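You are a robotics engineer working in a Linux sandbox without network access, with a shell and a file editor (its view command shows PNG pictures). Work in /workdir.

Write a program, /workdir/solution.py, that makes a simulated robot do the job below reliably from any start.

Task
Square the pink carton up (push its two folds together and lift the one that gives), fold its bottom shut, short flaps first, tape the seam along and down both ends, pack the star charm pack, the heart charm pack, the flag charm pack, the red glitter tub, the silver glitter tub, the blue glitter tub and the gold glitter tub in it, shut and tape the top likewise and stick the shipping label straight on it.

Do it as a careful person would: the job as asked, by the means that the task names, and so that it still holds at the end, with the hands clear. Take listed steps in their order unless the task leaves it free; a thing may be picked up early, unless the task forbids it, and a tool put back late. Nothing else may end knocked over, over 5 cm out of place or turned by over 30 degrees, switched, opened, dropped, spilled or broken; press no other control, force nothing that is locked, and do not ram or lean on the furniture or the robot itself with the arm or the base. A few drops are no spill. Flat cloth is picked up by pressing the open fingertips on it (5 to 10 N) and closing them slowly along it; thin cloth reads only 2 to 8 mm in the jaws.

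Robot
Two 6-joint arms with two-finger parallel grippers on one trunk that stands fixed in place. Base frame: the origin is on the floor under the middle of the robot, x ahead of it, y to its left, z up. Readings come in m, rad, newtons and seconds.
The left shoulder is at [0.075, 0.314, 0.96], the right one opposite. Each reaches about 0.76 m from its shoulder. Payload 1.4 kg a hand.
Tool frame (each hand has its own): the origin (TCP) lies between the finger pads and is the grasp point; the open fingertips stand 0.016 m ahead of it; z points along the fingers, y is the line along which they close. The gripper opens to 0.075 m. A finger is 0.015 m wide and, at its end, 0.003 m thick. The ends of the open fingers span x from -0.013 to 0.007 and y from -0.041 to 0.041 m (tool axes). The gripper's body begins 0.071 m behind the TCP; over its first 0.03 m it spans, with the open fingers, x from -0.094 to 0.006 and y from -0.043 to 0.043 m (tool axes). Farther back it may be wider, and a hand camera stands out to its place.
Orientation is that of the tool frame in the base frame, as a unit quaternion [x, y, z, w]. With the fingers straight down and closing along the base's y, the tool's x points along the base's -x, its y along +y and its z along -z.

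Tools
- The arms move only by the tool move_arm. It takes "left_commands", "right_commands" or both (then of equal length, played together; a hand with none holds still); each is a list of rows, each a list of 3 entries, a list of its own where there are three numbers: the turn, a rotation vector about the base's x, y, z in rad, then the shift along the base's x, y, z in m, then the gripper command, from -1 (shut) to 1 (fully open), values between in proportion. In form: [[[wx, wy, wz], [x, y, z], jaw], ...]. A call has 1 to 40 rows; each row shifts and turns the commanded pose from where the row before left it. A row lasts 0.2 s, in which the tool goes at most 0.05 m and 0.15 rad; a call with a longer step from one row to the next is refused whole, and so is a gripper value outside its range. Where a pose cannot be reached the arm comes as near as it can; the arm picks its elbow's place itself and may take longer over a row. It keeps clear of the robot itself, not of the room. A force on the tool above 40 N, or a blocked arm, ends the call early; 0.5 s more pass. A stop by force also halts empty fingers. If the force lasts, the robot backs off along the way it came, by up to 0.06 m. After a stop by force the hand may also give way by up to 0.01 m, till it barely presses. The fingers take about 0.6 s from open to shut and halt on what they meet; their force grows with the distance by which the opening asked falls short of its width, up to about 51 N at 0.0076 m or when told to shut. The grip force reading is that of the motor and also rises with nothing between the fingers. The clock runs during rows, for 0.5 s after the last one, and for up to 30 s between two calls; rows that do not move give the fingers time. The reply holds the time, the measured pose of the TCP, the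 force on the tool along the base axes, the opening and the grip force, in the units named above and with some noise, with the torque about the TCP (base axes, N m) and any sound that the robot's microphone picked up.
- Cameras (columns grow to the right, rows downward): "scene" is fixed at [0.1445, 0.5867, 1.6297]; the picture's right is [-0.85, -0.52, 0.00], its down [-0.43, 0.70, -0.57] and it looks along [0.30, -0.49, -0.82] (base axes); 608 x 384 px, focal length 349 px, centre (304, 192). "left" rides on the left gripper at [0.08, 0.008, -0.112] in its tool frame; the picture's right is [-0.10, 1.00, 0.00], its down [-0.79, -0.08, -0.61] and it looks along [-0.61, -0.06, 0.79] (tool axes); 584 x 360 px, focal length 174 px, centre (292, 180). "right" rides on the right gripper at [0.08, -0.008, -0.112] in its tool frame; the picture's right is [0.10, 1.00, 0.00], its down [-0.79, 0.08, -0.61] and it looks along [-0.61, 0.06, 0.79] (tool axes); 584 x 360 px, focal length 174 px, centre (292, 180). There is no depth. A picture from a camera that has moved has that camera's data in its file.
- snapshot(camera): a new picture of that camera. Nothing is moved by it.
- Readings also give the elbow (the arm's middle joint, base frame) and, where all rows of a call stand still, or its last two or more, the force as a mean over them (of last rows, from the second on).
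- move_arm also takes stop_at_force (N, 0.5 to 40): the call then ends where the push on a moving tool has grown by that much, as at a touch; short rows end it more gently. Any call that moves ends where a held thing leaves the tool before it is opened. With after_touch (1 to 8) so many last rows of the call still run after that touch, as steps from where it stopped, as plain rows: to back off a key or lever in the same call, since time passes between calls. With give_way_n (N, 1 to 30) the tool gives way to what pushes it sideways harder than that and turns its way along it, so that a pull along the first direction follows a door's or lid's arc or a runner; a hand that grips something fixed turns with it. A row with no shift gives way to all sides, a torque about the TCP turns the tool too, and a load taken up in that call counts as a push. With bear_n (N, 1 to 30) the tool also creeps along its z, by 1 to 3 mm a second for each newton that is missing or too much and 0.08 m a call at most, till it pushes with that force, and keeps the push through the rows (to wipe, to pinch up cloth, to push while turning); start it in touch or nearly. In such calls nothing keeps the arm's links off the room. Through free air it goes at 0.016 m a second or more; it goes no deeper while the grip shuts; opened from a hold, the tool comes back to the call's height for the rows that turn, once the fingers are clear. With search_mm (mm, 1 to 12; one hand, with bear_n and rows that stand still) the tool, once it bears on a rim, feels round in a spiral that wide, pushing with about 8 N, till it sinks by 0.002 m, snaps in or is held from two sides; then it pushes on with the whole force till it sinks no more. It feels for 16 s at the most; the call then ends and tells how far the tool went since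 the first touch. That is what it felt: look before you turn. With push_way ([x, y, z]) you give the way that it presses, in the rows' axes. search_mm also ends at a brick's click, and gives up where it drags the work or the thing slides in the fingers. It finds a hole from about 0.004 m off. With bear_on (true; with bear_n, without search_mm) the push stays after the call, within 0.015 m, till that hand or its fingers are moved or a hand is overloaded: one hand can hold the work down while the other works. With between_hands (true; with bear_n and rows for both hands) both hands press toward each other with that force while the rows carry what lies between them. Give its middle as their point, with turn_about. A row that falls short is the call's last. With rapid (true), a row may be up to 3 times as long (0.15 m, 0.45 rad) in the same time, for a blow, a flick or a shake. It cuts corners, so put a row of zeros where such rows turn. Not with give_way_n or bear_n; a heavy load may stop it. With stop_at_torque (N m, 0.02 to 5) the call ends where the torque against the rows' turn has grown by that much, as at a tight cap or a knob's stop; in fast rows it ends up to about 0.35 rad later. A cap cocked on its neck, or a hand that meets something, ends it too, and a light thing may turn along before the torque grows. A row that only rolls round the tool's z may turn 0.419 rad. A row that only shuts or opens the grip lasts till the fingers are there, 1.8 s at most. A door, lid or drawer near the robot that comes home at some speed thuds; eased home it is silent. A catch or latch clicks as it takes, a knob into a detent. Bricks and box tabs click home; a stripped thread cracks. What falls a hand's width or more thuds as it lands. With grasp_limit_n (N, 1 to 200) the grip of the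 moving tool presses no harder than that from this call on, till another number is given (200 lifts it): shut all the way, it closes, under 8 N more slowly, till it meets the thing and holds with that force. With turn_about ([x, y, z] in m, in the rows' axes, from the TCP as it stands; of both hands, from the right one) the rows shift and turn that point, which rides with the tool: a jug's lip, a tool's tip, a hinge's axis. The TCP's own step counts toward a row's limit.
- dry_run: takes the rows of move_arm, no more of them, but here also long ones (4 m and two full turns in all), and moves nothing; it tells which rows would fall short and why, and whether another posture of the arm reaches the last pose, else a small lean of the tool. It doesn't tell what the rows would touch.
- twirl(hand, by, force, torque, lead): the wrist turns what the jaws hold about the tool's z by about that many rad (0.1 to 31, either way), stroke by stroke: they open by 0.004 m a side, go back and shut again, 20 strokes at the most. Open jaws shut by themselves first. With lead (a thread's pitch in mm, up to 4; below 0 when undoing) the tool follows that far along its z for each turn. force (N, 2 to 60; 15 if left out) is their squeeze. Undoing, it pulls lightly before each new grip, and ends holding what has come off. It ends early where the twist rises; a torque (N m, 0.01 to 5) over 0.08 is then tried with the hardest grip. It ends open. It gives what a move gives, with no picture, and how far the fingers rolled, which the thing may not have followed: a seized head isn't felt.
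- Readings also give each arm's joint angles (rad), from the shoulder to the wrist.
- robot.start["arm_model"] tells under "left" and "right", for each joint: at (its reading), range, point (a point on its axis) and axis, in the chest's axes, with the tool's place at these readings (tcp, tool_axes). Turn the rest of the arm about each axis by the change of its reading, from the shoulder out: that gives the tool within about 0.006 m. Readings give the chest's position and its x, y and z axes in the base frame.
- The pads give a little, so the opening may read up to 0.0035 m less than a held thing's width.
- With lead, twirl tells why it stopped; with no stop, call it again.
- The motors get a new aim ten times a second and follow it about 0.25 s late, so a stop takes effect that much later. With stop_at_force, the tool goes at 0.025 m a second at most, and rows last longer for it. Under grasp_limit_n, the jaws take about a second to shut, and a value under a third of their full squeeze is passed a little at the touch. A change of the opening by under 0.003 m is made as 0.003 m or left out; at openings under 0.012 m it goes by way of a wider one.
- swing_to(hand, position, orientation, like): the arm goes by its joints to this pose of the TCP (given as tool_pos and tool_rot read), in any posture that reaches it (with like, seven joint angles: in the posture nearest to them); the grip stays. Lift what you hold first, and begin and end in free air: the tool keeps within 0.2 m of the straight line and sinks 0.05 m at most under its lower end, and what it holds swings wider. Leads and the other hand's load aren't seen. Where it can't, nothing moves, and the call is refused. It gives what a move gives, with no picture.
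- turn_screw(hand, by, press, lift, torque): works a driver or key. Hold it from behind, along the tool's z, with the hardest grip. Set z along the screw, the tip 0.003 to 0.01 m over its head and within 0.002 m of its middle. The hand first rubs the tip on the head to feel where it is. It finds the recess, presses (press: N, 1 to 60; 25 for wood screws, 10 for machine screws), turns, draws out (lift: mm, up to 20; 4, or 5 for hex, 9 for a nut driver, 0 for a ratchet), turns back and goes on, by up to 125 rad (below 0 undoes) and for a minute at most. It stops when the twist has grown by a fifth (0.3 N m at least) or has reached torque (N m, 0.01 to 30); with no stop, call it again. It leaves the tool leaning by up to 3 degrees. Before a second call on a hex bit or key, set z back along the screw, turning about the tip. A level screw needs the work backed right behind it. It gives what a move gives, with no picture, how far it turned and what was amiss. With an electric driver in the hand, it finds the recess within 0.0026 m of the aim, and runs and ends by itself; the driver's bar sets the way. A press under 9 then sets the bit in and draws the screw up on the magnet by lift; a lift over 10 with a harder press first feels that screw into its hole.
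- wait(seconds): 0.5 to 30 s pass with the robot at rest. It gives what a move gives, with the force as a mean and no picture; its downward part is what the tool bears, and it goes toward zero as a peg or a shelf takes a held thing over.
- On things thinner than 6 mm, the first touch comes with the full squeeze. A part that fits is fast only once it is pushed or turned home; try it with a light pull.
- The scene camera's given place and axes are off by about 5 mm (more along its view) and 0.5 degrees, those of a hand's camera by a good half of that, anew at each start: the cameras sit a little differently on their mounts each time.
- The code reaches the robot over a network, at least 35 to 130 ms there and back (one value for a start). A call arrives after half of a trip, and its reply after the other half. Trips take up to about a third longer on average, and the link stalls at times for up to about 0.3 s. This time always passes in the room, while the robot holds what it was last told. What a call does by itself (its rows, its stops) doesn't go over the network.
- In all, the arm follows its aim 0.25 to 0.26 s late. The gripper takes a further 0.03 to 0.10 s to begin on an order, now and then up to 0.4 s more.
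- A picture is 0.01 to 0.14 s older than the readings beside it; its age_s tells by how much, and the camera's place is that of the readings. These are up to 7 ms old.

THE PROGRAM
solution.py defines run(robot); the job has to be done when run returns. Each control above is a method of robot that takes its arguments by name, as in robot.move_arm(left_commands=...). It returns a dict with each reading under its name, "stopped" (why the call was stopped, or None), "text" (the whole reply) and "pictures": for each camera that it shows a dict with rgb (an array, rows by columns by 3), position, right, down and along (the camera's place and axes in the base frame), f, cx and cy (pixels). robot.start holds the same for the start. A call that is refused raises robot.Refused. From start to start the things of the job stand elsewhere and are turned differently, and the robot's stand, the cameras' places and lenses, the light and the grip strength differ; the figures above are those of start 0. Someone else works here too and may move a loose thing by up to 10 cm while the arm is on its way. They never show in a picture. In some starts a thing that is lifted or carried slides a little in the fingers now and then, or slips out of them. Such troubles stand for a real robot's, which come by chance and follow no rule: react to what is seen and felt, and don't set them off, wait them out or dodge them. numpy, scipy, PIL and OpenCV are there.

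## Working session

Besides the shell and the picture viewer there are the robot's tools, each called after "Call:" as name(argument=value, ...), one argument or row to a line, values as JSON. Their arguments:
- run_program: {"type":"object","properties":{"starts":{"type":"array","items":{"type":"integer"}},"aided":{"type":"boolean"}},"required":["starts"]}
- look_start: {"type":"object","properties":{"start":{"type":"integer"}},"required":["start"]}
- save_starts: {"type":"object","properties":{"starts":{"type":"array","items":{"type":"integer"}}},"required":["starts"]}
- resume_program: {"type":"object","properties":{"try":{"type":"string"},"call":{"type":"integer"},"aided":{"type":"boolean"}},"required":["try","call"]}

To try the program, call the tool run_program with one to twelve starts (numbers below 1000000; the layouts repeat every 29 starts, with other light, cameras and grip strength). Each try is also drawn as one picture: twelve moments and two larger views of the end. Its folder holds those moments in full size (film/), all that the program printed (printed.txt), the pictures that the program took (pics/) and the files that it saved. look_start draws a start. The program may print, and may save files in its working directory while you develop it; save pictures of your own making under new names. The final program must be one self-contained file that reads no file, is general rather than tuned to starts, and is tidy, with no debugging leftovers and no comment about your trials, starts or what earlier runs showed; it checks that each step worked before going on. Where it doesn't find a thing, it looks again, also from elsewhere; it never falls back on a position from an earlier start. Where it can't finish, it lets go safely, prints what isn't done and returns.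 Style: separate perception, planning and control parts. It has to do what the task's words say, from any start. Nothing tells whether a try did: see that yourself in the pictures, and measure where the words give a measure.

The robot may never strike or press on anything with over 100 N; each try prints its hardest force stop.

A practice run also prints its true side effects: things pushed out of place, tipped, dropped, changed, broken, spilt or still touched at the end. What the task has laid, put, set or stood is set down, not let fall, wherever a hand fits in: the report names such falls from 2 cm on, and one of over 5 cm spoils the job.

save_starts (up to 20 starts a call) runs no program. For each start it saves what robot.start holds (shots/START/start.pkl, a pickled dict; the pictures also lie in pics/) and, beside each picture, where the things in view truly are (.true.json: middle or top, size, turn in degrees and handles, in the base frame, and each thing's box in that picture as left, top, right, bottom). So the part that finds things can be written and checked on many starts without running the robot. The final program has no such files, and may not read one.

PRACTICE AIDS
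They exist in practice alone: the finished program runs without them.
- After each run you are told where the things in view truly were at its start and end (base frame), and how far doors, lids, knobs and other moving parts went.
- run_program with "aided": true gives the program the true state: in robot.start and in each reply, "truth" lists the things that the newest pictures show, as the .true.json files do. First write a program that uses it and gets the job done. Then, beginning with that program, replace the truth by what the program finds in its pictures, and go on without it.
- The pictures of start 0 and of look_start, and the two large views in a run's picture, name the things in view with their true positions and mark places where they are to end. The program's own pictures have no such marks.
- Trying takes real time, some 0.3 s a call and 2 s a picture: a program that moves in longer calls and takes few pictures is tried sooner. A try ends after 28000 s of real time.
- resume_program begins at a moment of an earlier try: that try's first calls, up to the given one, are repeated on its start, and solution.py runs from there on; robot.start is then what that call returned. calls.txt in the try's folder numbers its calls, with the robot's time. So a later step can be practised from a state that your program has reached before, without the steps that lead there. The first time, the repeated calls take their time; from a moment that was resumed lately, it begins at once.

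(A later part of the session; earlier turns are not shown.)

View /workdir/v/a.png

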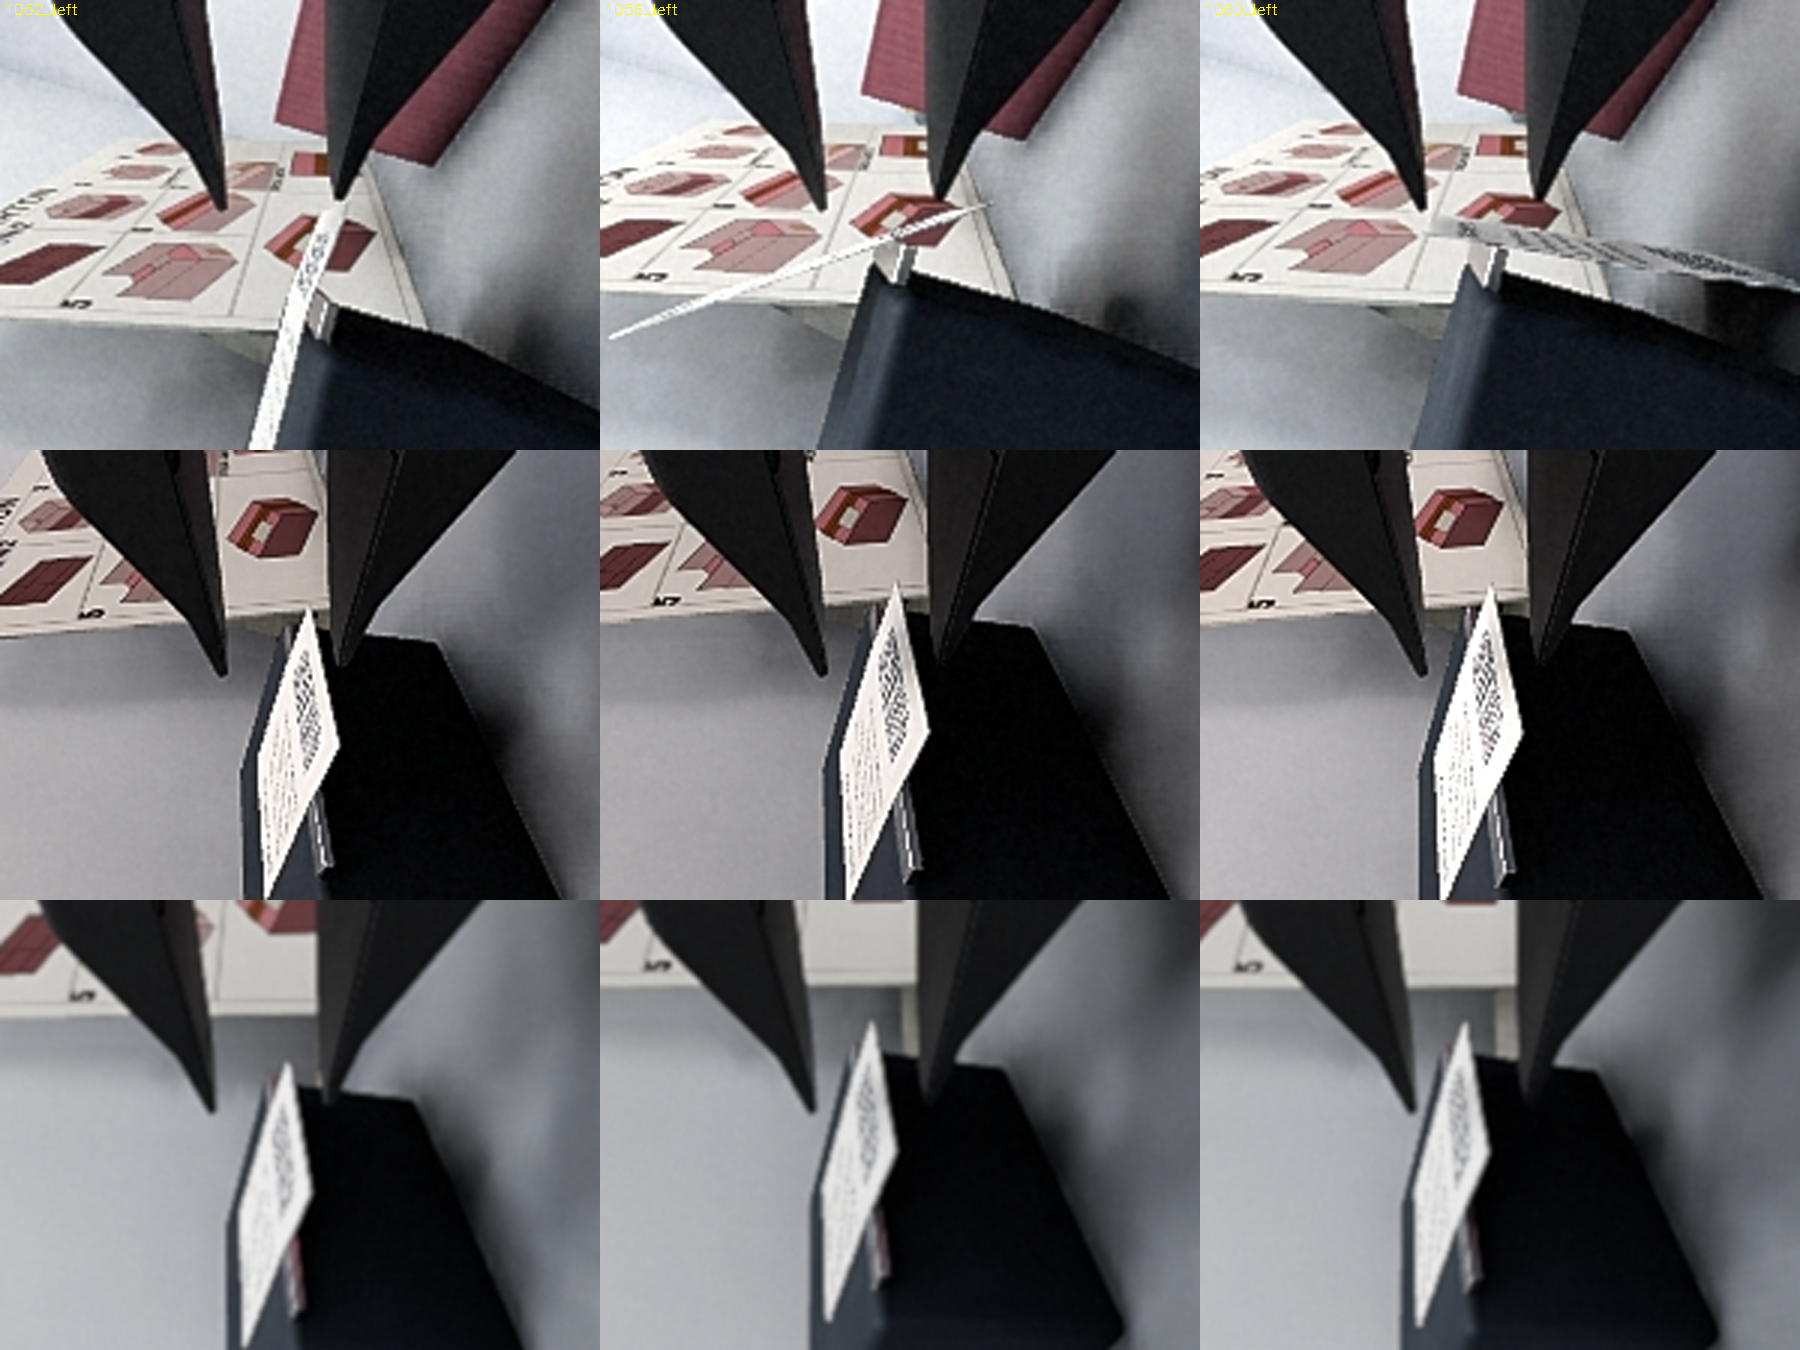

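```bash
cd /workdir; wc -l prog/*.py; cat prog/z_job.py; cat prog/i_carry.py
```

```text
   223 prog/a_geometry.py
   221 prog/b_things.py
   282 prog/c_sight.py
   239 prog/d_finders.py
    47 prog/e_routes.py
   619 prog/f_poses.py
   226 prog/g_rig.py
   188 prog/h_eyes.py
   282 prog/i_carry.py
   221 prog/j_folds.py
    76 prog/k_turn.py
   139 prog/l_tape.py
    69 prog/m_pack.py
    72 prog/n_label.py
   115 prog/z_job.py
  3019 total
from n_label import *

# ---------------------------------------------------------------------------------------------------------------------
# The job
# ---------------------------------------------------------------------------------------------------------------------


class Job:
    ATTEMPTS = 3

    def __init__(self, robot):
        optics = Optics(robot.start["pictures"], {hand: read_pose(robot.start, hand) for hand in HANDS})
        self.rig = Rig(robot, optics.biases)
        self.eyes = Eyes(self.rig, optics)
        self.porter, self.gunner, self.folder, self.turner, self.labeller = (
            skill(self.rig, self.eyes) for skill in (Porter, Gunner, Folder, Turner, Labeller))
        self.taper = Taper(self.rig, self.eyes, self.gunner, self.folder, self.turner)
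        self.packer = Packer(self.rig, self.eyes, self.porter)
        self.troubles = Trouble, robot.Refused, ValueError, IndexError

    def steps(self):
        return [("find the things", self.eyes.survey),
                ("lay the gun aside", self.gun_aside),
                ("make room", self.make_room),
                ("square the carton up", self.with_room(self.folder.square)),
                ("stand it bottom up", self.with_room(self.folder.stand)),
                ("fold the bottom's short flaps", self.folder.fold_short_flaps),
                ("start the bottom's first long flap", self.with_room(self.folder.start_long_flap)),
                ("fold the bottom's long flaps", self.folder.fold_long_flaps),
                ("tape the bottom", self.taper.tape),
                ("lay the carton on its side", self.with_room(self.turner.lay_down)),
                ("stand it upright", self.with_room(self.folder.stand)),
                ("open its top wide", self.packer.flare),
                *((f"pack {count} of the goods", partial(self.packer.pack, count)) for count in range(1, len(GOODS) + 1)),
                ("fold the top's short flaps", self.folder.fold_short_flaps),
                ("start the top's first long flap", self.folder.start_long_flap),
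                ("fold the top's long flaps", self.folder.fold_long_flaps),
                ("tape the top", self.taper.tape),
                ("put the gun back", self.gunner.put_back),
                ("stick the label on", self.labeller.stick),
                ("smooth the label down", self.labeller.smooth)]

    def keep_out(self):
        scene = self.eyes.scene
        if scene.carton.lean < 80:
            return scene.working_room()
        flat = squaring_place(scene)
        return scene.working_room() + Folds(flat).room() + ([flat.solid()] if apart(flat, scene.carton) else [])

    def with_room(self, step):
        """A step that moves the carton about, done once any goods that have got into its way are cleared off."""
        def cleared():
            self.porter.clear(self.keep_out())
            step()

        return cleared

    def gun_aside(self):
        self.gunner.make_room(self.keep_out())

    def make_room(self):
        self.porter.make_room(self.keep_out())

    def let_go(self):
        """Draws the hands back from their work and puts down what they hold; returns the hands that are free."""
        porter, gunner = self.porter, self.gunner
        porter.back_off(porter.take_stock() + gunner.take_stock() + self.labeller.take_stock())
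        if porter.burden:
            porter.set_down(*porter.burden)
        if gunner.held is not None:
            gunner.put(gunner.berth)
        return [hand for hand in HANDS if hand not in self.labeller.take_stock()]

    def recover(self):
        """After a step has gone wrong, frees the hands and sees how things stand."""
        hands = self.let_go()
        if self.eyes.scene is not None:
            self.eyes.carton_anew(hands)
            if self.eyes.scene.gun is None:
                self.eyes.gun()

    def persist(self, step):
        for attempt in range(1, self.ATTEMPTS + 1):
            try:
                if attempt > 1:
                    self.recover()
                return step()
            except self.troubles as trouble:
                if attempt == self.ATTEMPTS:
                    raise
                print(f"Trying again: {trouble}.")

    def withdraw(self, unfinished):
        for _ in range(self.ATTEMPTS):
            try:
                if unfinished:
                    self.let_go()
                return self.rig.travel(REST, UNSURVEYED if self.eyes.scene is None else self.eyes.scene.solids())
            except self.troubles as trouble:
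                print(f"While withdrawing: {trouble}.")

    def run(self):
        steps = self.steps()
        while steps:
            try:
                self.persist(steps[0][1])
            except self.troubles as trouble:
                print(f"Giving up: {trouble}. Not done: {'; '.join(words for words, _ in steps)}.")
                break
            steps.pop(0)
        self.withdraw(unfinished=bool(steps))


def run(robot):
    Job(robot).run()
from h_eyes import *

# ---------------------------------------------------------------------------------------------------------------------
# Control: taking things up and setting them down
# ---------------------------------------------------------------------------------------------------------------------


class Worker:
    """What all the skills share: the arms, the cameras and what is known of the table."""

    def __init__(self, rig, eyes):
        self.rig, self.eyes = rig, eyes

    @property
    def scene(self):
        return self.eyes.scene

    def go(self, goals, jaw=None):
        self.rig.travel(goals, self.scene.solids(), jaw)
        self.rig.correct(*goals)

    def descend(self, hand, T):
        """Lowers a hand to a pose, or till it is felt to bear on something; returns how far above the pose it has stayed."""
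        rig = self.rig
        rig.track({hand: blend(T, hover(T), 0.35)}, speed=0.15)
        free = rig.support(hand)
        rig.move({hand: shifted(T, 0.005 * Z)}, speed=0.06)
        if rig.support(hand) > free + 12:
            return rig.pose(hand)[2, 3] - T[2, 3]
        rig.correct(hand)
        rig.move({hand: T}, speed=0.04)
        return 0.0

    def grip(self, hand, jaw, low, high, what):
        self.rig.move({hand: jaw}, hold=3)
        expect(low < self.rig.opening(hand) < high, f"the {hand} hand missed {what}")

    def let_go(self, hand, jaw, away):
        self.rig.hands[hand].carry()
        self.rig.relax(hand)
        self.rig.move({hand: jaw}, hold=2)
        self.rig.move({hand: away}, speed=0.15)

    def back_off(self, keep):
        """Draws both hands back from their work; fingers that grip something open first, but for those that are to keep it."""
        rig = self.rig
        rig.slacken()
        for hand in HANDS:
            if hand not in keep and rig.grips(hand):
                rig.move({hand: jaw_for(rig.opening(hand) + 0.02)}, hold=2)
        top = TABLE + 0.1 if self.scene is None else self.scene.carton.solid().corners()[:, 2].max() + 0.04
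        rig.move({hand: retreat(hand, rig.aim(hand), top) for hand in HANDS}, speed=0.08)


class Porter(Worker):
    """Carries the goods about. `burden` is the hand, the thing as it stood and the grasp, while one is held."""

    burden = None

    def take(self, hand, kind, choose):
        """Lifts a thing in the grasp that choose(thing) gives; returns the thing as it stood, and the grasp."""
        for _ in range(4):
            thing = self.scene.goods[kind]
            T, value = choose(thing)
            expect(value > BRUSHING, f"the {kind.name} can't be reached")
            self.go({hand: hover(T)}, jaw_for(opening_for(thing)))
            seen = self.eyes.thing(hand, thing)
            if seen is None:
                self.eyes.goods([kind])
                expect(kind in self.scene.goods, f"the {kind.name} is no longer on the table")
                continue
            self.scene.goods[kind] = seen
            if np.linalg.norm(seen.place - thing.place) < 0.015 and abs(seen.yaw - thing.yaw) < 12:
                break
        else:
            raise Trouble(f"the {kind.name} is not where it was seen")
        T = upright(seen.place, seen.yaw) @ inv(upright(thing.place, thing.yaw)) @ T
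        if self.descend(hand, T) > 0.006:
            self.scene.clutter += fingertips(T, opening_for(seen))
            raise Trouble(f"something is in the way of the fingers at the {kind.name}")
        del self.scene.goods[kind]
        for width in seen.widths():
            self.rig.move({hand: jaw_for(width - 0.0055)}, hold=3)
            if self.rig.grips(hand):
                break
        expect(self.rig.grips(hand) and self.rig.opening(hand) < width + 0.006, f"the {hand} hand missed the {kind.name}")
        self.rig.hands[hand].carry([(0, 0, 0.002, 1.3 * kind.half)], 0.3)
        self.burden = hand, seen, T
        self.rig.move({hand: blend(T, hover(T), 0.7)}, speed=0.15)
        return seen, T

    def unload(self):
        """Makes sure that the thing is still in the fingers as these are about to let it go."""
        hand, thing, _ = self.burden
        expect(self.rig.grips(hand), f"the {thing.kind.name} has slipped out")
        self.rig.hands[hand].carry()
        self.burden = None

    def set_down(self, hand, thing, T):
        self.go({hand: blend(T, hover(T), 0.7)})
        expect(self.descend(hand, T) < 0.011, f"something is in the way of the {thing.kind.name}")
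        self.unload()
        self.scene.goods[thing.kind] = thing
        self.let_go(hand, jaw_for(opening_for(thing)), hover(T))
        seen = self.eyes.thing(hand, thing)
        if seen is None:
            self.eyes.goods([thing.kind])
        else:
            self.scene.goods[thing.kind] = seen

    def take_stock(self):
        """The hands that still hold a thing. One that has slipped out over the open carton has dropped into it."""
        if self.burden and not self.rig.grips(self.burden[0]):
            (hand, thing, _), carton = self.burden, self.scene.carton
            self.rig.hands[hand].carry()
            self.burden = None
            if carton.floored and (abs(apply(inv(carton.frame()), self.rig.pose(hand)[:3, 3])[:2]) < vec(LONG, SHORT) / 2).all():
                self.scene.packed += (thing.kind,)
        return [self.burden[0]] if self.burden else []

    def reach_for(self, kind, keep_out, nested):
        """The hand that can take a thing, once any other goods that hinder it are out of the way; else None."""
        scene, thing = self.scene, self.scene.goods[kind]
        for without in ([kind], GOODS)[:2 - nested]:
            options = {hand: best_grasp(hand, thing, scene.solids("table", *without)) for hand in HANDS}
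            hand = "left" if options["left"][1] > 0.35 else max(HANDS, key=lambda name: options[name][1])
            if options[hand][1] > (BRUSHING if without is GOODS else 0):
                break
        else:
            return None
        if without is GOODS:
            needed = swept(hand, [options[hand][0]], opening_for(thing))
            for other in list(scene.goods.values()):
                if other.kind != kind and clearance(footprint(other), needed) < 0:
                    self.shift(other.kind, other.place, keep_out + needed, nested=True)
        return hand if best_grasp(hand, thing, scene.solids("table", kind))[1] > BRUSHING else None

    def shift(self, kind, wanted, keep_out, fits=lambda thing: 1.0, nested=False):
        """Sets a thing down on the table as near as can be to the place wanted; tells whether any place fitted."""
        scene, hand = self.scene, self.reach_for(kind, keep_out, nested)
        thing, solids = scene.goods[kind], scene.solids("table", kind)
        places = free_places(thing, scene, wanted, keep_out)
        if hand is None or best_release(hand, thing, best_grasp(hand, thing, solids)[0], places, solids, fits)[0] is None:
            return False
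        self.go({OTHER[hand]: REST[OTHER[hand]]})
        thing, T = self.take(hand, kind, lambda thing: best_grasp(hand, thing, scene.solids("table", kind)))
        there, release = best_release(hand, thing, T, places, solids, fits)
        self.set_down(hand, *((thing, T) if there is None else (there, release)))
        return True

    def put_by(self, kind, keep_out):
        """Sets a thing down behind the handover, where it is easily got at later."""
        return self.shift(kind, self.scene.handover() + [0.13, 0.05], keep_out, partial(access, scene=self.scene))

    def clear(self, keep_out, *but):
        """Moves the goods out of the given solids, the leftmost first, as far as that can be done."""
        for _ in range(2 * len(GOODS)):
            inside = [thing for thing in self.scene.goods.values() if thing.kind not in but and clearance(footprint(thing), keep_out) < 0]
            if not any(self.put_by(thing.kind, keep_out) for thing in sorted(inside, key=lambda thing: -thing.place[1])):
                break

    def hand_over(self, kind, keep_out, fits):
        """Clears the handover and sets a thing down there, in two goes if one grasp won't do."""
        spot = self.scene.handover()
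        self.clear(keep_out + [Solid(upright(spot, 0), (-0.1, -0.08, 0), (0.065, 0.07, 0.1))], kind)
        if not self.shift(kind, spot, keep_out, fits) and self.shift(kind, spot, keep_out):
            self.shift(kind, spot, keep_out, fits)

    def make_room(self, keep_out):
        """Moves the goods out of the way, and also those that the standing carton would cut off."""
        scene = self.scene
        if scene.missing():
            self.eyes.goods(scene.missing())
        self.clear(keep_out)
        for kind in GOODS:
            thing = scene.goods[kind]
            if (access(thing, scene) < 0.26 or clearance(footprint(thing), keep_out) < 0) and not self.put_by(kind, keep_out):
                self.hand_over(kind, keep_out, partial(access, scene=scene))
        expect(min(clearance(footprint(thing), keep_out) for thing in scene.goods.values()) > -0.015, "the goods stay in the way")


class Gunner(Worker):
    """Handles the tape gun with the right hand.

    `held` is the tool's pose in the gun's frame; `berth` is where the gun is kept between its uses, `home` where it first was.
    """

    held = berth = home = None

    @staticmethod
    def lies_at(G, place, distance, angle):
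        return np.less(gap(G, place), (distance, np.radians(angle))).all()

    def way_to(self, *poses):
        return max((15, 28, 0, 42, 51), key=lambda pitch: min(gun_merit(G, pitch, self.scene) for G in poses))

    def take(self, way):
        scene, grip = self.scene, gun_grip(way)
        for _ in range(4):
            before = scene.gun
            self.go({"right": hover(before @ grip)}, jaw_for(0.06))
            self.eyes.gun(before)
            if gap(scene.gun, before)[0] < 0.015:
                break
        else:
            raise Trouble("the tape gun is not where it was seen")
        seen = scene.gun
        if gap(self.rig.aim("right"), hover(seen @ grip))[0] > 0.03:
            self.go({"right": hover(seen @ grip)}, jaw_for(0.06))
        expect(self.descend("right", seen @ grip) < 0.009, "something is in the way of the fingers at the tape gun")
        self.grip("right", SHUT, Gun.WIDTH - 0.006, Gun.WIDTH + 0.005, "the tape gun")
        self.hold(shifted(grip, (inv(seen) @ self.rig.pose("right") - grip)[:3, 3] * [1, 0, 1]))
        scene.gun, self.home = None, seen if self.home is None else self.home
        if self.berth is None or not self.lies_at(seen, self.berth, 0.03, 20):
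            self.berth = seen
        self.rig.move({"right": shifted(seen @ grip, 0.04 * Z)}, speed=0.1)

    def hold(self, held, share=1.0):
        self.held = held
        self.rig.hands["right"].carry(Gun.spheres(inv(held)), share * Gun.WEIGHT, *apply(inv(held), [Gun.BALANCE, Gun.ROLLER]))

    def take_for_taping(self, keep_out):
        """Takes the gun up the other way round, after turning it on the table if it doesn't lie handily for that."""
        scene = self.scene
        if gun_merit(scene.gun, "taping", scene) < 0.3:
            berth = gun_berth(scene, self.way_to(scene.gun), True, keep_out)
            expect(berth is not None, "there is no room to turn the tape gun")
            self.carry_to(berth)
        self.take("taping")

    def holds(self):
        return self.rig.opening("right") > Gun.WIDTH - 0.006

    def take_stock(self):
        """The hands that still hold the gun."""
        if self.held is not None and not self.holds():
            self.rig.hands["right"].carry()
            self.held = None
        return [] if self.held is None else ["right"]

    def gauge(self):
        """Sees with the hand's own camera just how the gun sits in the fingers."""
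        expect(self.holds(), "the tape gun has slipped out")
        view = self.eyes.view("right")
        T = view.pose @ inv(self.rig.hands["right"].bias.mount)
        G = gun_in_hand(view, T @ inv(self.held))
        expect(G is not None, "the tape gun has turned in the fingers")
        self.hold(inv(G) @ T)

    def put(self, G):
        T = G @ self.held
        self.go({"right": first_in_reach("right", shifted(T, 0.04 * Z), shifted(backed(T, 0.02), 0.015 * Z))})
        self.rig.track({"right": shifted(T, 0.012 * Z)}, speed=0.08)
        self.hold(self.held, 0.4)
        self.rig.move({"right": T}, speed=0.03, hold=1)
        self.hold(self.held, 0.0)
        self.rig.relax("right")
        self.rig.move({"right": T})
        self.held, self.scene.gun, self.berth = None, G, G
        self.let_go("right", jaw_for(0.06), first_in_reach("right", hover(T), shifted(backed(T, 0.045), 0.02 * Z), backed(T, 0.05)))
        self.eyes.gun(G)

    def carry_to(self, G):
        self.take(self.way_to(self.scene.gun, G))
        self.put(G)

    def put_back(self):
        for _ in range(3):
            if self.lies_at(self.scene.gun, self.home, 0.02, 12):
                return
            self.carry_to(self.home)
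        raise Trouble("the tape gun is not back in its place")

    def make_room(self, keep_out):
        """Lays the gun out of the way; if it can be done, so that it is ready for taping."""
        scene = self.scene
        if clearance(Gun.spheres(scene.gun), keep_out) < 0:
            way = self.way_to(scene.gun)
            berth = gun_berth(scene, way, True, keep_out)
            berth = gun_berth(scene, way, False, keep_out) if berth is None else berth
            expect(berth is not None, "there is no room for the tape gun")
            self.carry_to(berth)
```

```bash
cd /workdir; cat prog/g_rig.py; cat dev.py
```

```text
from f_poses import *
from scipy.spatial.transform import Rotation

# ---------------------------------------------------------------------------------------------------------------------
# Control: the two soft arms, moved by true poses and by the forces they are to exert
# ---------------------------------------------------------------------------------------------------------------------

NO_PUSH = np.zeros(3)
OPEN, SHUT = 1.0, -1.0


class Trouble(Exception):
    """A step did not work."""


def expect(condition, complaint):
    if not condition:
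        raise Trouble(complaint)


def read_pose(reply, hand):
    return frame(reply[hand + "_tool_pos"], Rotation.from_quat(reply[hand + "_tool_rot"]).as_matrix())


def jaw_for(opening):
    return float(np.clip(opening / 0.0375 - 1, -1, 1))


class Hand:
    """What one hand is told to do: its true pose (aim), its jaw and its push; `sent` is the pose the robot holds."""

    def __init__(self, arm, bias, read, opening):
        self.arm, self.bias, self.trim = arm, bias, np.zeros(6)
        self.aim, self.sent, self.jaw, self.push = bias.true(read), read, jaw_for(opening), NO_PUSH
        self.lapsed, self.adrift = None, True
        self.carry()

    def carry(self, load=(), weight=0.0, balance=TIP, point=TIP):
        """Declares the spheres round a load, its weight, its centre of mass and the point that pushes."""
        self.load, self.weight, self.balance, self.point = load, weight, balance, point

    def effort(self, T, push):
        """The joint torques that bear the load and exert the push."""
        if not self.weight and not push.any():
            return np.zeros(6)
        q = self.arm.solve(T)[0]
        return self.arm.torques(q, self.point, push) + self.arm.torques(q, self.balance, self.weight * Z)

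    def command(self, T, push):
        """The pose to send so that the soft, offset joints come to T under that effort."""
        return self.bias.read(T, self.trim + self.effort(T, push) * (1 / Arm.STIFFNESS + Arm.FLEX))

    def steps(self, rows):
        """The rows of move_arm that lead through the given absolute rows."""
        steps, self.lapsed = [], None
        for sent, self.jaw, self.aim, self.push in rows:
            distance, angle = gap(self.sent, sent)
            sent = blend(self.sent, sent, 1 / max(1, distance / 0.0499, angle / 0.1499))
            steps.append([rotvec(sent[:3, :3] @ self.sent[:3, :3].T).tolist(),
                          (sent[:3, 3] - self.sent[:3, 3]).tolist(), float(self.jaw)])
            self.sent = sent
        return steps

    def states(self, legs):
        """The (pose, jaw, push) after each leg; a leg is a pose, a jaw value, a push or a tuple of these."""
        states = [(self.aim, self.jaw, self.push)]
        for leg in legs if isinstance(legs, list) else [legs]:
            parts = {np.ndim(part): part for part in (leg if isinstance(leg, tuple) else [leg])}
            pose, jaw, push = states[-1]
            states.append((parts.get(2, pose), parts.get(0, jaw), parts.get(1, NO_PUSH if 2 in parts else push)))
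        return states


class Rig:
    """Moves the arms and takes pictures."""

    def __init__(self, robot, biases):
        self.robot, self.now, self.heard = robot, robot.start, ""
        self.hands = {name: Hand(ARMS[name], biases[name], read_pose(self.now, name), self.opening(name)) for name in HANDS}

    def pose(self, name):
        hand = self.hands[name]
        return hand.bias.true(read_pose(self.now, name), -Arm.FLEX * hand.effort(hand.aim, hand.push))

    def aim(self, name):
        return self.hands[name].aim

    def lag(self, name):
        return self.pose(name)[:3, 3] - self.aim(name)[:3, 3]

    def opening(self, name):
        return self.now[name + "_width"]

    def grips(self, name):
        """Tells whether something keeps the fingers wider than they are told to be."""
        return jaw_for(self.opening(name) - 0.001) > self.hands[name].jaw

    def support(self, name):
        """The force with which a hand is pushed up."""
        return self.now[name + "_contact_force"][2]

    def spheres(self, name, loaded=True):
        return spheres_at(name, self.aim(name), self.opening(name), self.hands[name].load if loaded else ())

    def set_biases(self, biases):
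        for name, hand in self.hands.items():
            hand.aim, hand.bias = biases[name].true(hand.bias.read(hand.aim)), biases[name]
            hand.arm.base = hand.bias.arm.base + hand.bias.shift

    def rows(self, plans, speed, turn):
        """Rows (sent pose, jaw, aim, push) for plans with equally many legs, which the hands run in step."""
        rows = {name: [] for name in plans}
        sent = {name: self.hands[name].sent for name in plans}
        for index in range(1, len(next(iter(plans.values())))):
            count, extra = 1, {}
            for name, states in plans.items():
                hand, (A, _, a), (B, _, b) = self.hands[name], states[index - 1], states[index]
                extra[name] = inv(hand.command(A, a)) @ sent[name]
                fine = [sent[name]] + [hand.command(blend(A, B, s), a + s * (b - a)) for s in (1 / 3, 2 / 3, 1)]
                distance, angle = 3 * np.max(list(map(gap, fine, fine[1:])), 0)
                count = max(count, distance / 0.046, angle / 0.138, *(vec(*gap(A, B)) / vec(speed, turn) / 0.2))
            count = int(np.ceil(count - 1e-6))
            for name, states in plans.items():
                (A, _, a), (B, jaw, b) = states[index - 1], states[index]
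                for s in np.arange(1, count + 1) / count:
                    T, push = blend(A, B, s), a + s * (b - a)
                    sent[name] = self.hands[name].command(T, push) @ blend(extra[name], np.eye(4), s)
                    rows[name].append((sent[name], jaw, T, push))
        return rows

    def move(self, legs, speed=0.23, turn=0.69, hold=0):
        """Runs the legs given for each hand, then `hold` rows at rest; raises Trouble if the robot ends them early."""
        plans = {name: self.hands[name].states(legs[name]) for name in legs}
        if len({len(states) for states in plans.values()}) == 1:
            rows = self.rows(plans, speed, turn)
        else:
            rows = {name: self.rows({name: states}, speed, turn)[name] for name, states in plans.items()}
        count = max(map(len, rows.values())) + hold
        self.play({name: own + own[-1:] * (count - len(own)) for name, own in rows.items()}, count)

    def play(self, rows, count):
        first = 0
        while first < count:
            for name, hand in self.hands.items():
                if name not in rows and hand.lapsed is not None:
                    rows[name] = [hand.lapsed] * count
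            commands = {name + "_commands": self.hands[name].steps(rows[name][first:first + 40]) for name in rows}
            self.now = self.robot.move_arm(**commands)
            self.heard += " " + str(self.now.get("heard", ""))
            why = self.now["stopped"] or next((key for key in self.now if "out of reach" in key), "")
            if not why:
                first += 40
                continue
            harmless = "left the tool" in why and not any(len(hand.load) for hand in self.hands.values())
            for name, hand in self.hands.items():
                if name not in rows:
                    hand.lapsed = (hand.sent, hand.jaw, hand.aim, hand.push)
                elif not harmless:
                    hand.aim, hand.push, hand.trim = self.pose(name), NO_PUSH, np.zeros(6)
                hand.sent, hand.adrift = read_pose(self.now, name), True
            if not harmless:
                raise Trouble("the arm was stopped: " + why)
            row = re.search(r"row (\d+)", why)
            first = min(first + (int(row[1]) - 1 if row else 39), count - 1)

    def correct(self, *names, gain=0.8):
        """Leans the next commands against what the joints lag behind, up to a bounded effort."""
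        for name in names:
            hand = self.hands[name]
            lag = hand.arm.solve(hand.aim)[0] - hand.arm.solve(self.pose(name))[0]
            hand.trim = np.clip(hand.trim + gain * lag, -Arm.EFFORT / Arm.STIFFNESS, Arm.EFFORT / Arm.STIFFNESS)

    def relax(self, *names):
        for name in names or HANDS:
            self.hands[name].trim = np.zeros(6)

    def slacken(self):
        """Gives up every push and aim: the hands are to stay where they are."""
        for name, hand in self.hands.items():
            hand.aim, hand.push, hand.trim, hand.lapsed = self.pose(name), NO_PUSH, np.zeros(6), None

    def track(self, legs, **pace):
        """Moves and then corrects the lag, so that a path of such moves is held under load."""
        self.move(legs, **pace)
        self.correct(*legs)

    def touch_down(self, names, depth):
        """Lowers hands in small steps, each till it is felt to bear on something; tells whether all do within a depth."""
        free = {name: self.support(name) for name in names}
        for _ in range(round(depth / 0.002)):
            self.move({name: shifted(self.aim(name), -0.002 * Z) for name in free})
            free = {name: force for name, force in free.items() if self.support(name) < force + 6}
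            if not free:
                return True
        return False

    def anchor(self, name):
        """In free air, makes the pose that the robot holds known again after a stop."""
        hand = self.hands[name]
        if hand.adrift:
            sent = hand.command(hand.aim, NO_PUSH)
            try:
                self.now = self.robot.swing_to(hand=name, position=sent[:3, 3].tolist(),
                                               orientation=Rotation.from_matrix(sent[:3, :3]).as_quat().tolist())
            except self.robot.Refused:
                return
            hand.sent, hand.lapsed, hand.adrift = sent, None, bool(self.now["stopped"])

    def travel(self, goals, solids, jaw=None):
        """Takes one or both hands to poses in free air, round the solids and each other."""
        self.relax(*goals)
        legs = {}
        for name, goal in goals.items():
            hand, other, goal = self.hands[name], OTHER[name], drawn_in(name, goal)
            expect(room(name, goal) > 0, f"the {name} hand can't reach where it has to go")
            opening = self.opening(name) if jaw is None else (jaw + 1) * 0.0375
            obstacle = self.spheres(other) if other not in goals else None
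            legs[name], _ = route(name, hand.aim, goal, solids, opening, hand.load, obstacle)
            if jaw is not None:
                legs[name][0] = (legs[name][0], jaw)
        self.move(legs, hold=1)
        for name in goals:
            self.anchor(name)

    def snapshot(self, camera):
        return self.robot.snapshot(camera=camera)["pictures"][camera]
"""development harness: logging, checkpoints, resume"""
import sys,os,glob,pickle,time,traceback,json
sys.path.insert(0,'/workdir/prog')
from z_job import *
import z_job,h_eyes,d_finders
np.set_printoptions(precision=3,suppress=True,linewidth=220)
I=lambda v,k=1:'('+','.join(str(int(round(x*k))) for x in v)+')'
def startno(): return int(os.getcwd().split('start')[-1].split('_')[0])
class Proxy:
    def __init__(s,robot): s.r=robot; s.start=robot.start; s.Refused=robot.Refused; s.n=0; s.truth={}; s.fresh={}; s.note(robot.start); s.after=None
    def note(s,reply):
        for t in reply.get('truth') or []: s.truth[t['name']]=t; s.fresh[t['name']]=t
    def __getattr__(s,name):
        def call(**k):
            s.n+=1; reply=getattr(s.r,name)(**k)
            if name=='snapshot': s.note(reply)
            else:
                s.fresh={}
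                ex={k:v for k,v in reply.items() if v and ('reach' in k or not k.startswith(('left','right','chest','time','text','truth','pictures','stops so far')))}
                if ex: print('      !',str(ex)[:170])
            return reply
        return call
def told(T):
    o=[]
    for k,t in T.items():
        if k=='pink carton': o.append(f"C{I(t['centre'],1e3)} y{t['yaw']:.0f} t{t['tilt']}")
        elif k=='shipping label' and not(t['tilt']==0 and t['centre'][2]==0.815): o.append(f"L{I(t['centre'],1e3)} y{t['yaw']:.0f} t{t['tilt']}")
        elif 'carton' in k and abs(t.get('now',0))>2.5: o.append(''.join(w[0] for w in k.split()[2:])+f"={t['now']:.0f}")
    return ' '.join(sorted(o))
def carton_error(c,T):
    f=T.get('pink carton')
    if not f: return ''
    ws=[w.mean(0) for w in c.parts()[:2]]; e=min((w-f['centre'] for w in ws),key=np.linalg.norm)
    return f"err{I(e,1e3)} {wrap(c.yaw-f['yaw'],180):.1f}"
def show(c): return f"{I(c.place,1e3)} y{c.yaw:.0f} l{c.lean:.0f} f{I(c.flaps)}"
class Dev:
    def __init__(s,robot,verbose=(),peek=(),limit=1e9):
        s.limit=limit
        s.robot=Proxy(robot); s.verbose,s.peek=verbose,peek; s.step=''; s.done=[]; s.k=0; s.saved=[]
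        state=None
        if robot.start['time']>0.5:
            for f in sorted(glob.glob(f'/workdir/runs/*_start{startno()}*/ck_*.pkl')):
                t=float(f.split('_')[-1][:-4])
                if abs(t-robot.start['time'])<0.4:
                    c=pickle.load(open(f,'rb'))
                    if all(gap(c['read'][h],read_pose(robot.start,h))[0]<0.002 for h in HANDS): state=c
            if not state: raise SystemExit('no checkpoint')
            s.robot.start=dict(robot.start,pictures=state['pictures']); s.robot.n=state['n']; s.done=state['done']; s.robot.truth=state['truth']
        s.pictures={h:{k:v for k,v in p.items() if k!='rgb'} for h,p in s.robot.start['pictures'].items()}
        s.job=job=Job(s.robot)
        if state:
            job.rig.hands=state['hands']
            for h in HANDS: ARMS[h].base=job.rig.hands[h].arm.base; job.rig.hands[h].arm=ARMS[h]
            pass; job.eyes.optics=state['optics']; job.eyes.scene=state['scene']
            for name,d in state['own'].items(): (job if name=='job' else getattr(job,name)).__dict__.update(d)
        s.hook()
    def log(s,tag):
        rig=s.job.rig; t=f"[{rig.now['time']:.0f}] {tag}"
        for h in s.moved:
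            t+=f" {h[0]}{I(rig.pose(h)[:3,3],1e3)} e{I(rig.lag(h),1e3)} F{I(rig.now[h+'_contact_force'])} w{rig.opening(h)*1e3:.0f}"
        g=s.robot.fresh.get('blue tape gun'); H=s.job.gunner.held
        if g and H is not None:
            G=rig.pose('right')@inv(H); t+=f" G{I(G[:3,3]-g['centre'],1e3)} R{I(apply(inv(s.job.eyes.scene.carton.frame())@G,Gun.ROLLER),1e3)}"
            import gt; Gt=gt.true_gun(g,G)[0]; t+=f" dG{I(gt.delta(G,Gt)[1])} Rt{I(apply(inv(s.job.eyes.scene.carton.frame())@Gt,Gun.ROLLER),1e3)}"
        print(t,'|',told(s.robot.fresh),flush=True)
    def hook(s):
        rig,eyes=s.job.rig,s.job.eyes; move,view=rig.move,eyes.view
        def init(e,why):
            Exception.__init__(e,why); print(f'\n## TROUBLE call {s.robot.n} t={rig.now["time"]:.0f} {s.step}:',why[:120],[f'{f.name}:{f.lineno}' for f in traceback.extract_stack() if '/prog/' in f.filename][1:6],flush=True)
        Trouble.__init__=init
        def match(names): return any(n in s.step for n in names)
        def moved(legs,**k):
            fr=sys._getframe(1); name=fr.f_code.co_name
            if name=='track': fr=fr.f_back
            while fr.f_code.co_name in ('<lambda>','go_on','press','glide','roll'): fr=fr.f_back
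            tag=f'{fr.f_code.co_name}:{fr.f_lineno}'; s.moved=list(legs)
            try: move(legs,**k)
            finally:
                if name!='travel' and match(s.peek):
                    for c in ('scene','left','right')[:3 if 'label on' in s.step else 1]: s.robot.snapshot(camera=c)
                if name!='travel' and match(s.verbose): s.log(tag)
        rig.move=moved
        def viewed(camera,*a):
            v=view(camera,*a); s.k+=1
            if s.step!='find the things' or os.path.exists('/workdir/KEEP_SURVEY'):
                w=copy.copy(v); w.rgb=np.uint8(v.rgb.clip(0,255)); w.clear=np.uint8(v.clear); w.truth=dict(s.robot.fresh); w.step=s.step; w.index=s.k; v.index=s.k
                pickle.dump(w,open(f'v{s.k:03d}.pkl','wb'))
            return v
        eyes.view=viewed
        ids=lambda V:[getattr(v,'index',0) for v in V]
        def fc(views,guess,*a):
            c,fit=d_finders.fit_carton(views,guess,*a); pickle.dump((guess,a,c),open(f'fit{ids(views)[0]:03d}.pkl','wb'))
            print(f"   carton {ids(views)} {show(c)} a{fit.agreement:.2f} n{fit.count} {carton_error(c,s.robot.fresh)} | {told(s.robot.fresh)}"); return c,fit
        def ft(views,kind,*a,**k):
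            th,sc=d_finders.find_thing(views,kind,*a,**k); t=s.robot.fresh.get(kind.name)
            print(f"   {kind.name} {ids(views)[:3]} {I(th.place,1e3)} s{sc:.2f}",t and f"err{I(th.place-t['centre'][:2],1e3)} {wrap(th.yaw-t['yaw'],90) if kind.symmetry else 0:.0f} z{t['centre'][2]} t{t.get('tilt')}"); return th,sc
        def fg(view,guess):
            G=d_finders.gun_near(view,guess); t=s.robot.fresh.get('blue tape gun')
            print(f"   gun {ids([view])}",G is not None and f"{I(G[:3,3],1e3)} y{bearing(G[:,0]):.0f} d{I((inv(guess)@G)[:3,3],1e3)}",t and G is not None and f"err{I(G[:3,3]-t['centre'],1e3)} {wrap(bearing(G[:,0])-t['yaw']):.1f}"); return G
        def fh(view,guess):
            import gt
            G=d_finders.gun_in_hand(view,guess); t=s.robot.fresh.get('blue tape gun')
            print(f"   in hand {ids([view])}",G is not None and f"d{I((inv(guess)@G)[:3,3],1e3)}{I(np.degrees(rotvec((inv(guess)@G)[:3,:3])))}",t and G is not None and f"roller err{I(G[:3,:3].T@(apply(G,Gun.ROLLER)-apply(gt.true_gun(t,G)[0],Gun.ROLLER)),1e3)}"); return G
        def fa(views,c,side,e):
            a=d_finders.flap_angle(views,c,side,e); print(f'     {side}={a:.0f}',end=''); return a
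        def tc(views,c):
            r=d_finders.tape_cover(views,c); print('   tape cover',ids(views),np.round(r,2)); return r[:2]
        sys.modules['l_tape'].tape_cover=tc
        for m in list(sys.modules.values()):
            if getattr(m,'__file__',None) and '/prog/' in m.__file__ and os.path.basename(m.__file__)>='h':
                m.fit_carton,m.find_thing,m.gun_near,m.gun_in_hand,m.flap_angle=fc,ft,fg,fh,fa
    def checkpoint(s):
        job=s.job; job.rig.now=s.robot.wait(seconds=0.5); t=job.rig.now['time']
        plain=lambda o:{k:v for k,v in o.__dict__.items() if not isinstance(v,(Rig,Eyes,Worker)) and not callable(v) and k!='troubles'}
        own={k:plain(v) for k,v in job.__dict__.items() if isinstance(v,Worker)}; own['job']=plain(job)
        pickle.dump(dict(n=s.robot.n,done=s.done,hands=job.rig.hands,optics=job.eyes.optics,scene=job.eyes.scene,own=own,pictures=s.pictures,truth=s.robot.truth,
                         read={h:read_pose(job.rig.now,h) for h in HANDS}),open(f'ck_{len(s.done):02d}_{t:.2f}.pkl','wb'))
        print(f'\n== {len(s.done)} {s.step}: t={t:.1f} call {s.robot.n}',flush=True)
    def run(s,last=None,steps=None):
        try:
            for words,step in steps or s.job.steps():
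                if words in s.done: continue
                s.step=words
                if s.job.rig.now['time']>s.limit: print('## OUT OF TIME'); break
                s.job.persist(step) if hasattr(s.job,'persist') else step()
                s.done.append(words); s.checkpoint()
                if last and last in words: break
        except Trouble as e: print('TROUBLE',s.step,':',e,'@',[f'{f.name}:{f.lineno}' for f in traceback.extract_tb(e.__traceback__)][1:5]); s.robot.snapshot(camera='scene'); print(told(s.robot.fresh))
        except Exception: traceback.print_exc(file=sys.stdout)
        if not last and not steps:
            s.step='withdraw'
            try: s.job.withdraw(len(s.done)<len(s.job.steps()))
            except Exception: traceback.print_exc(file=sys.stdout)
        print(' '*2600+'.')
```

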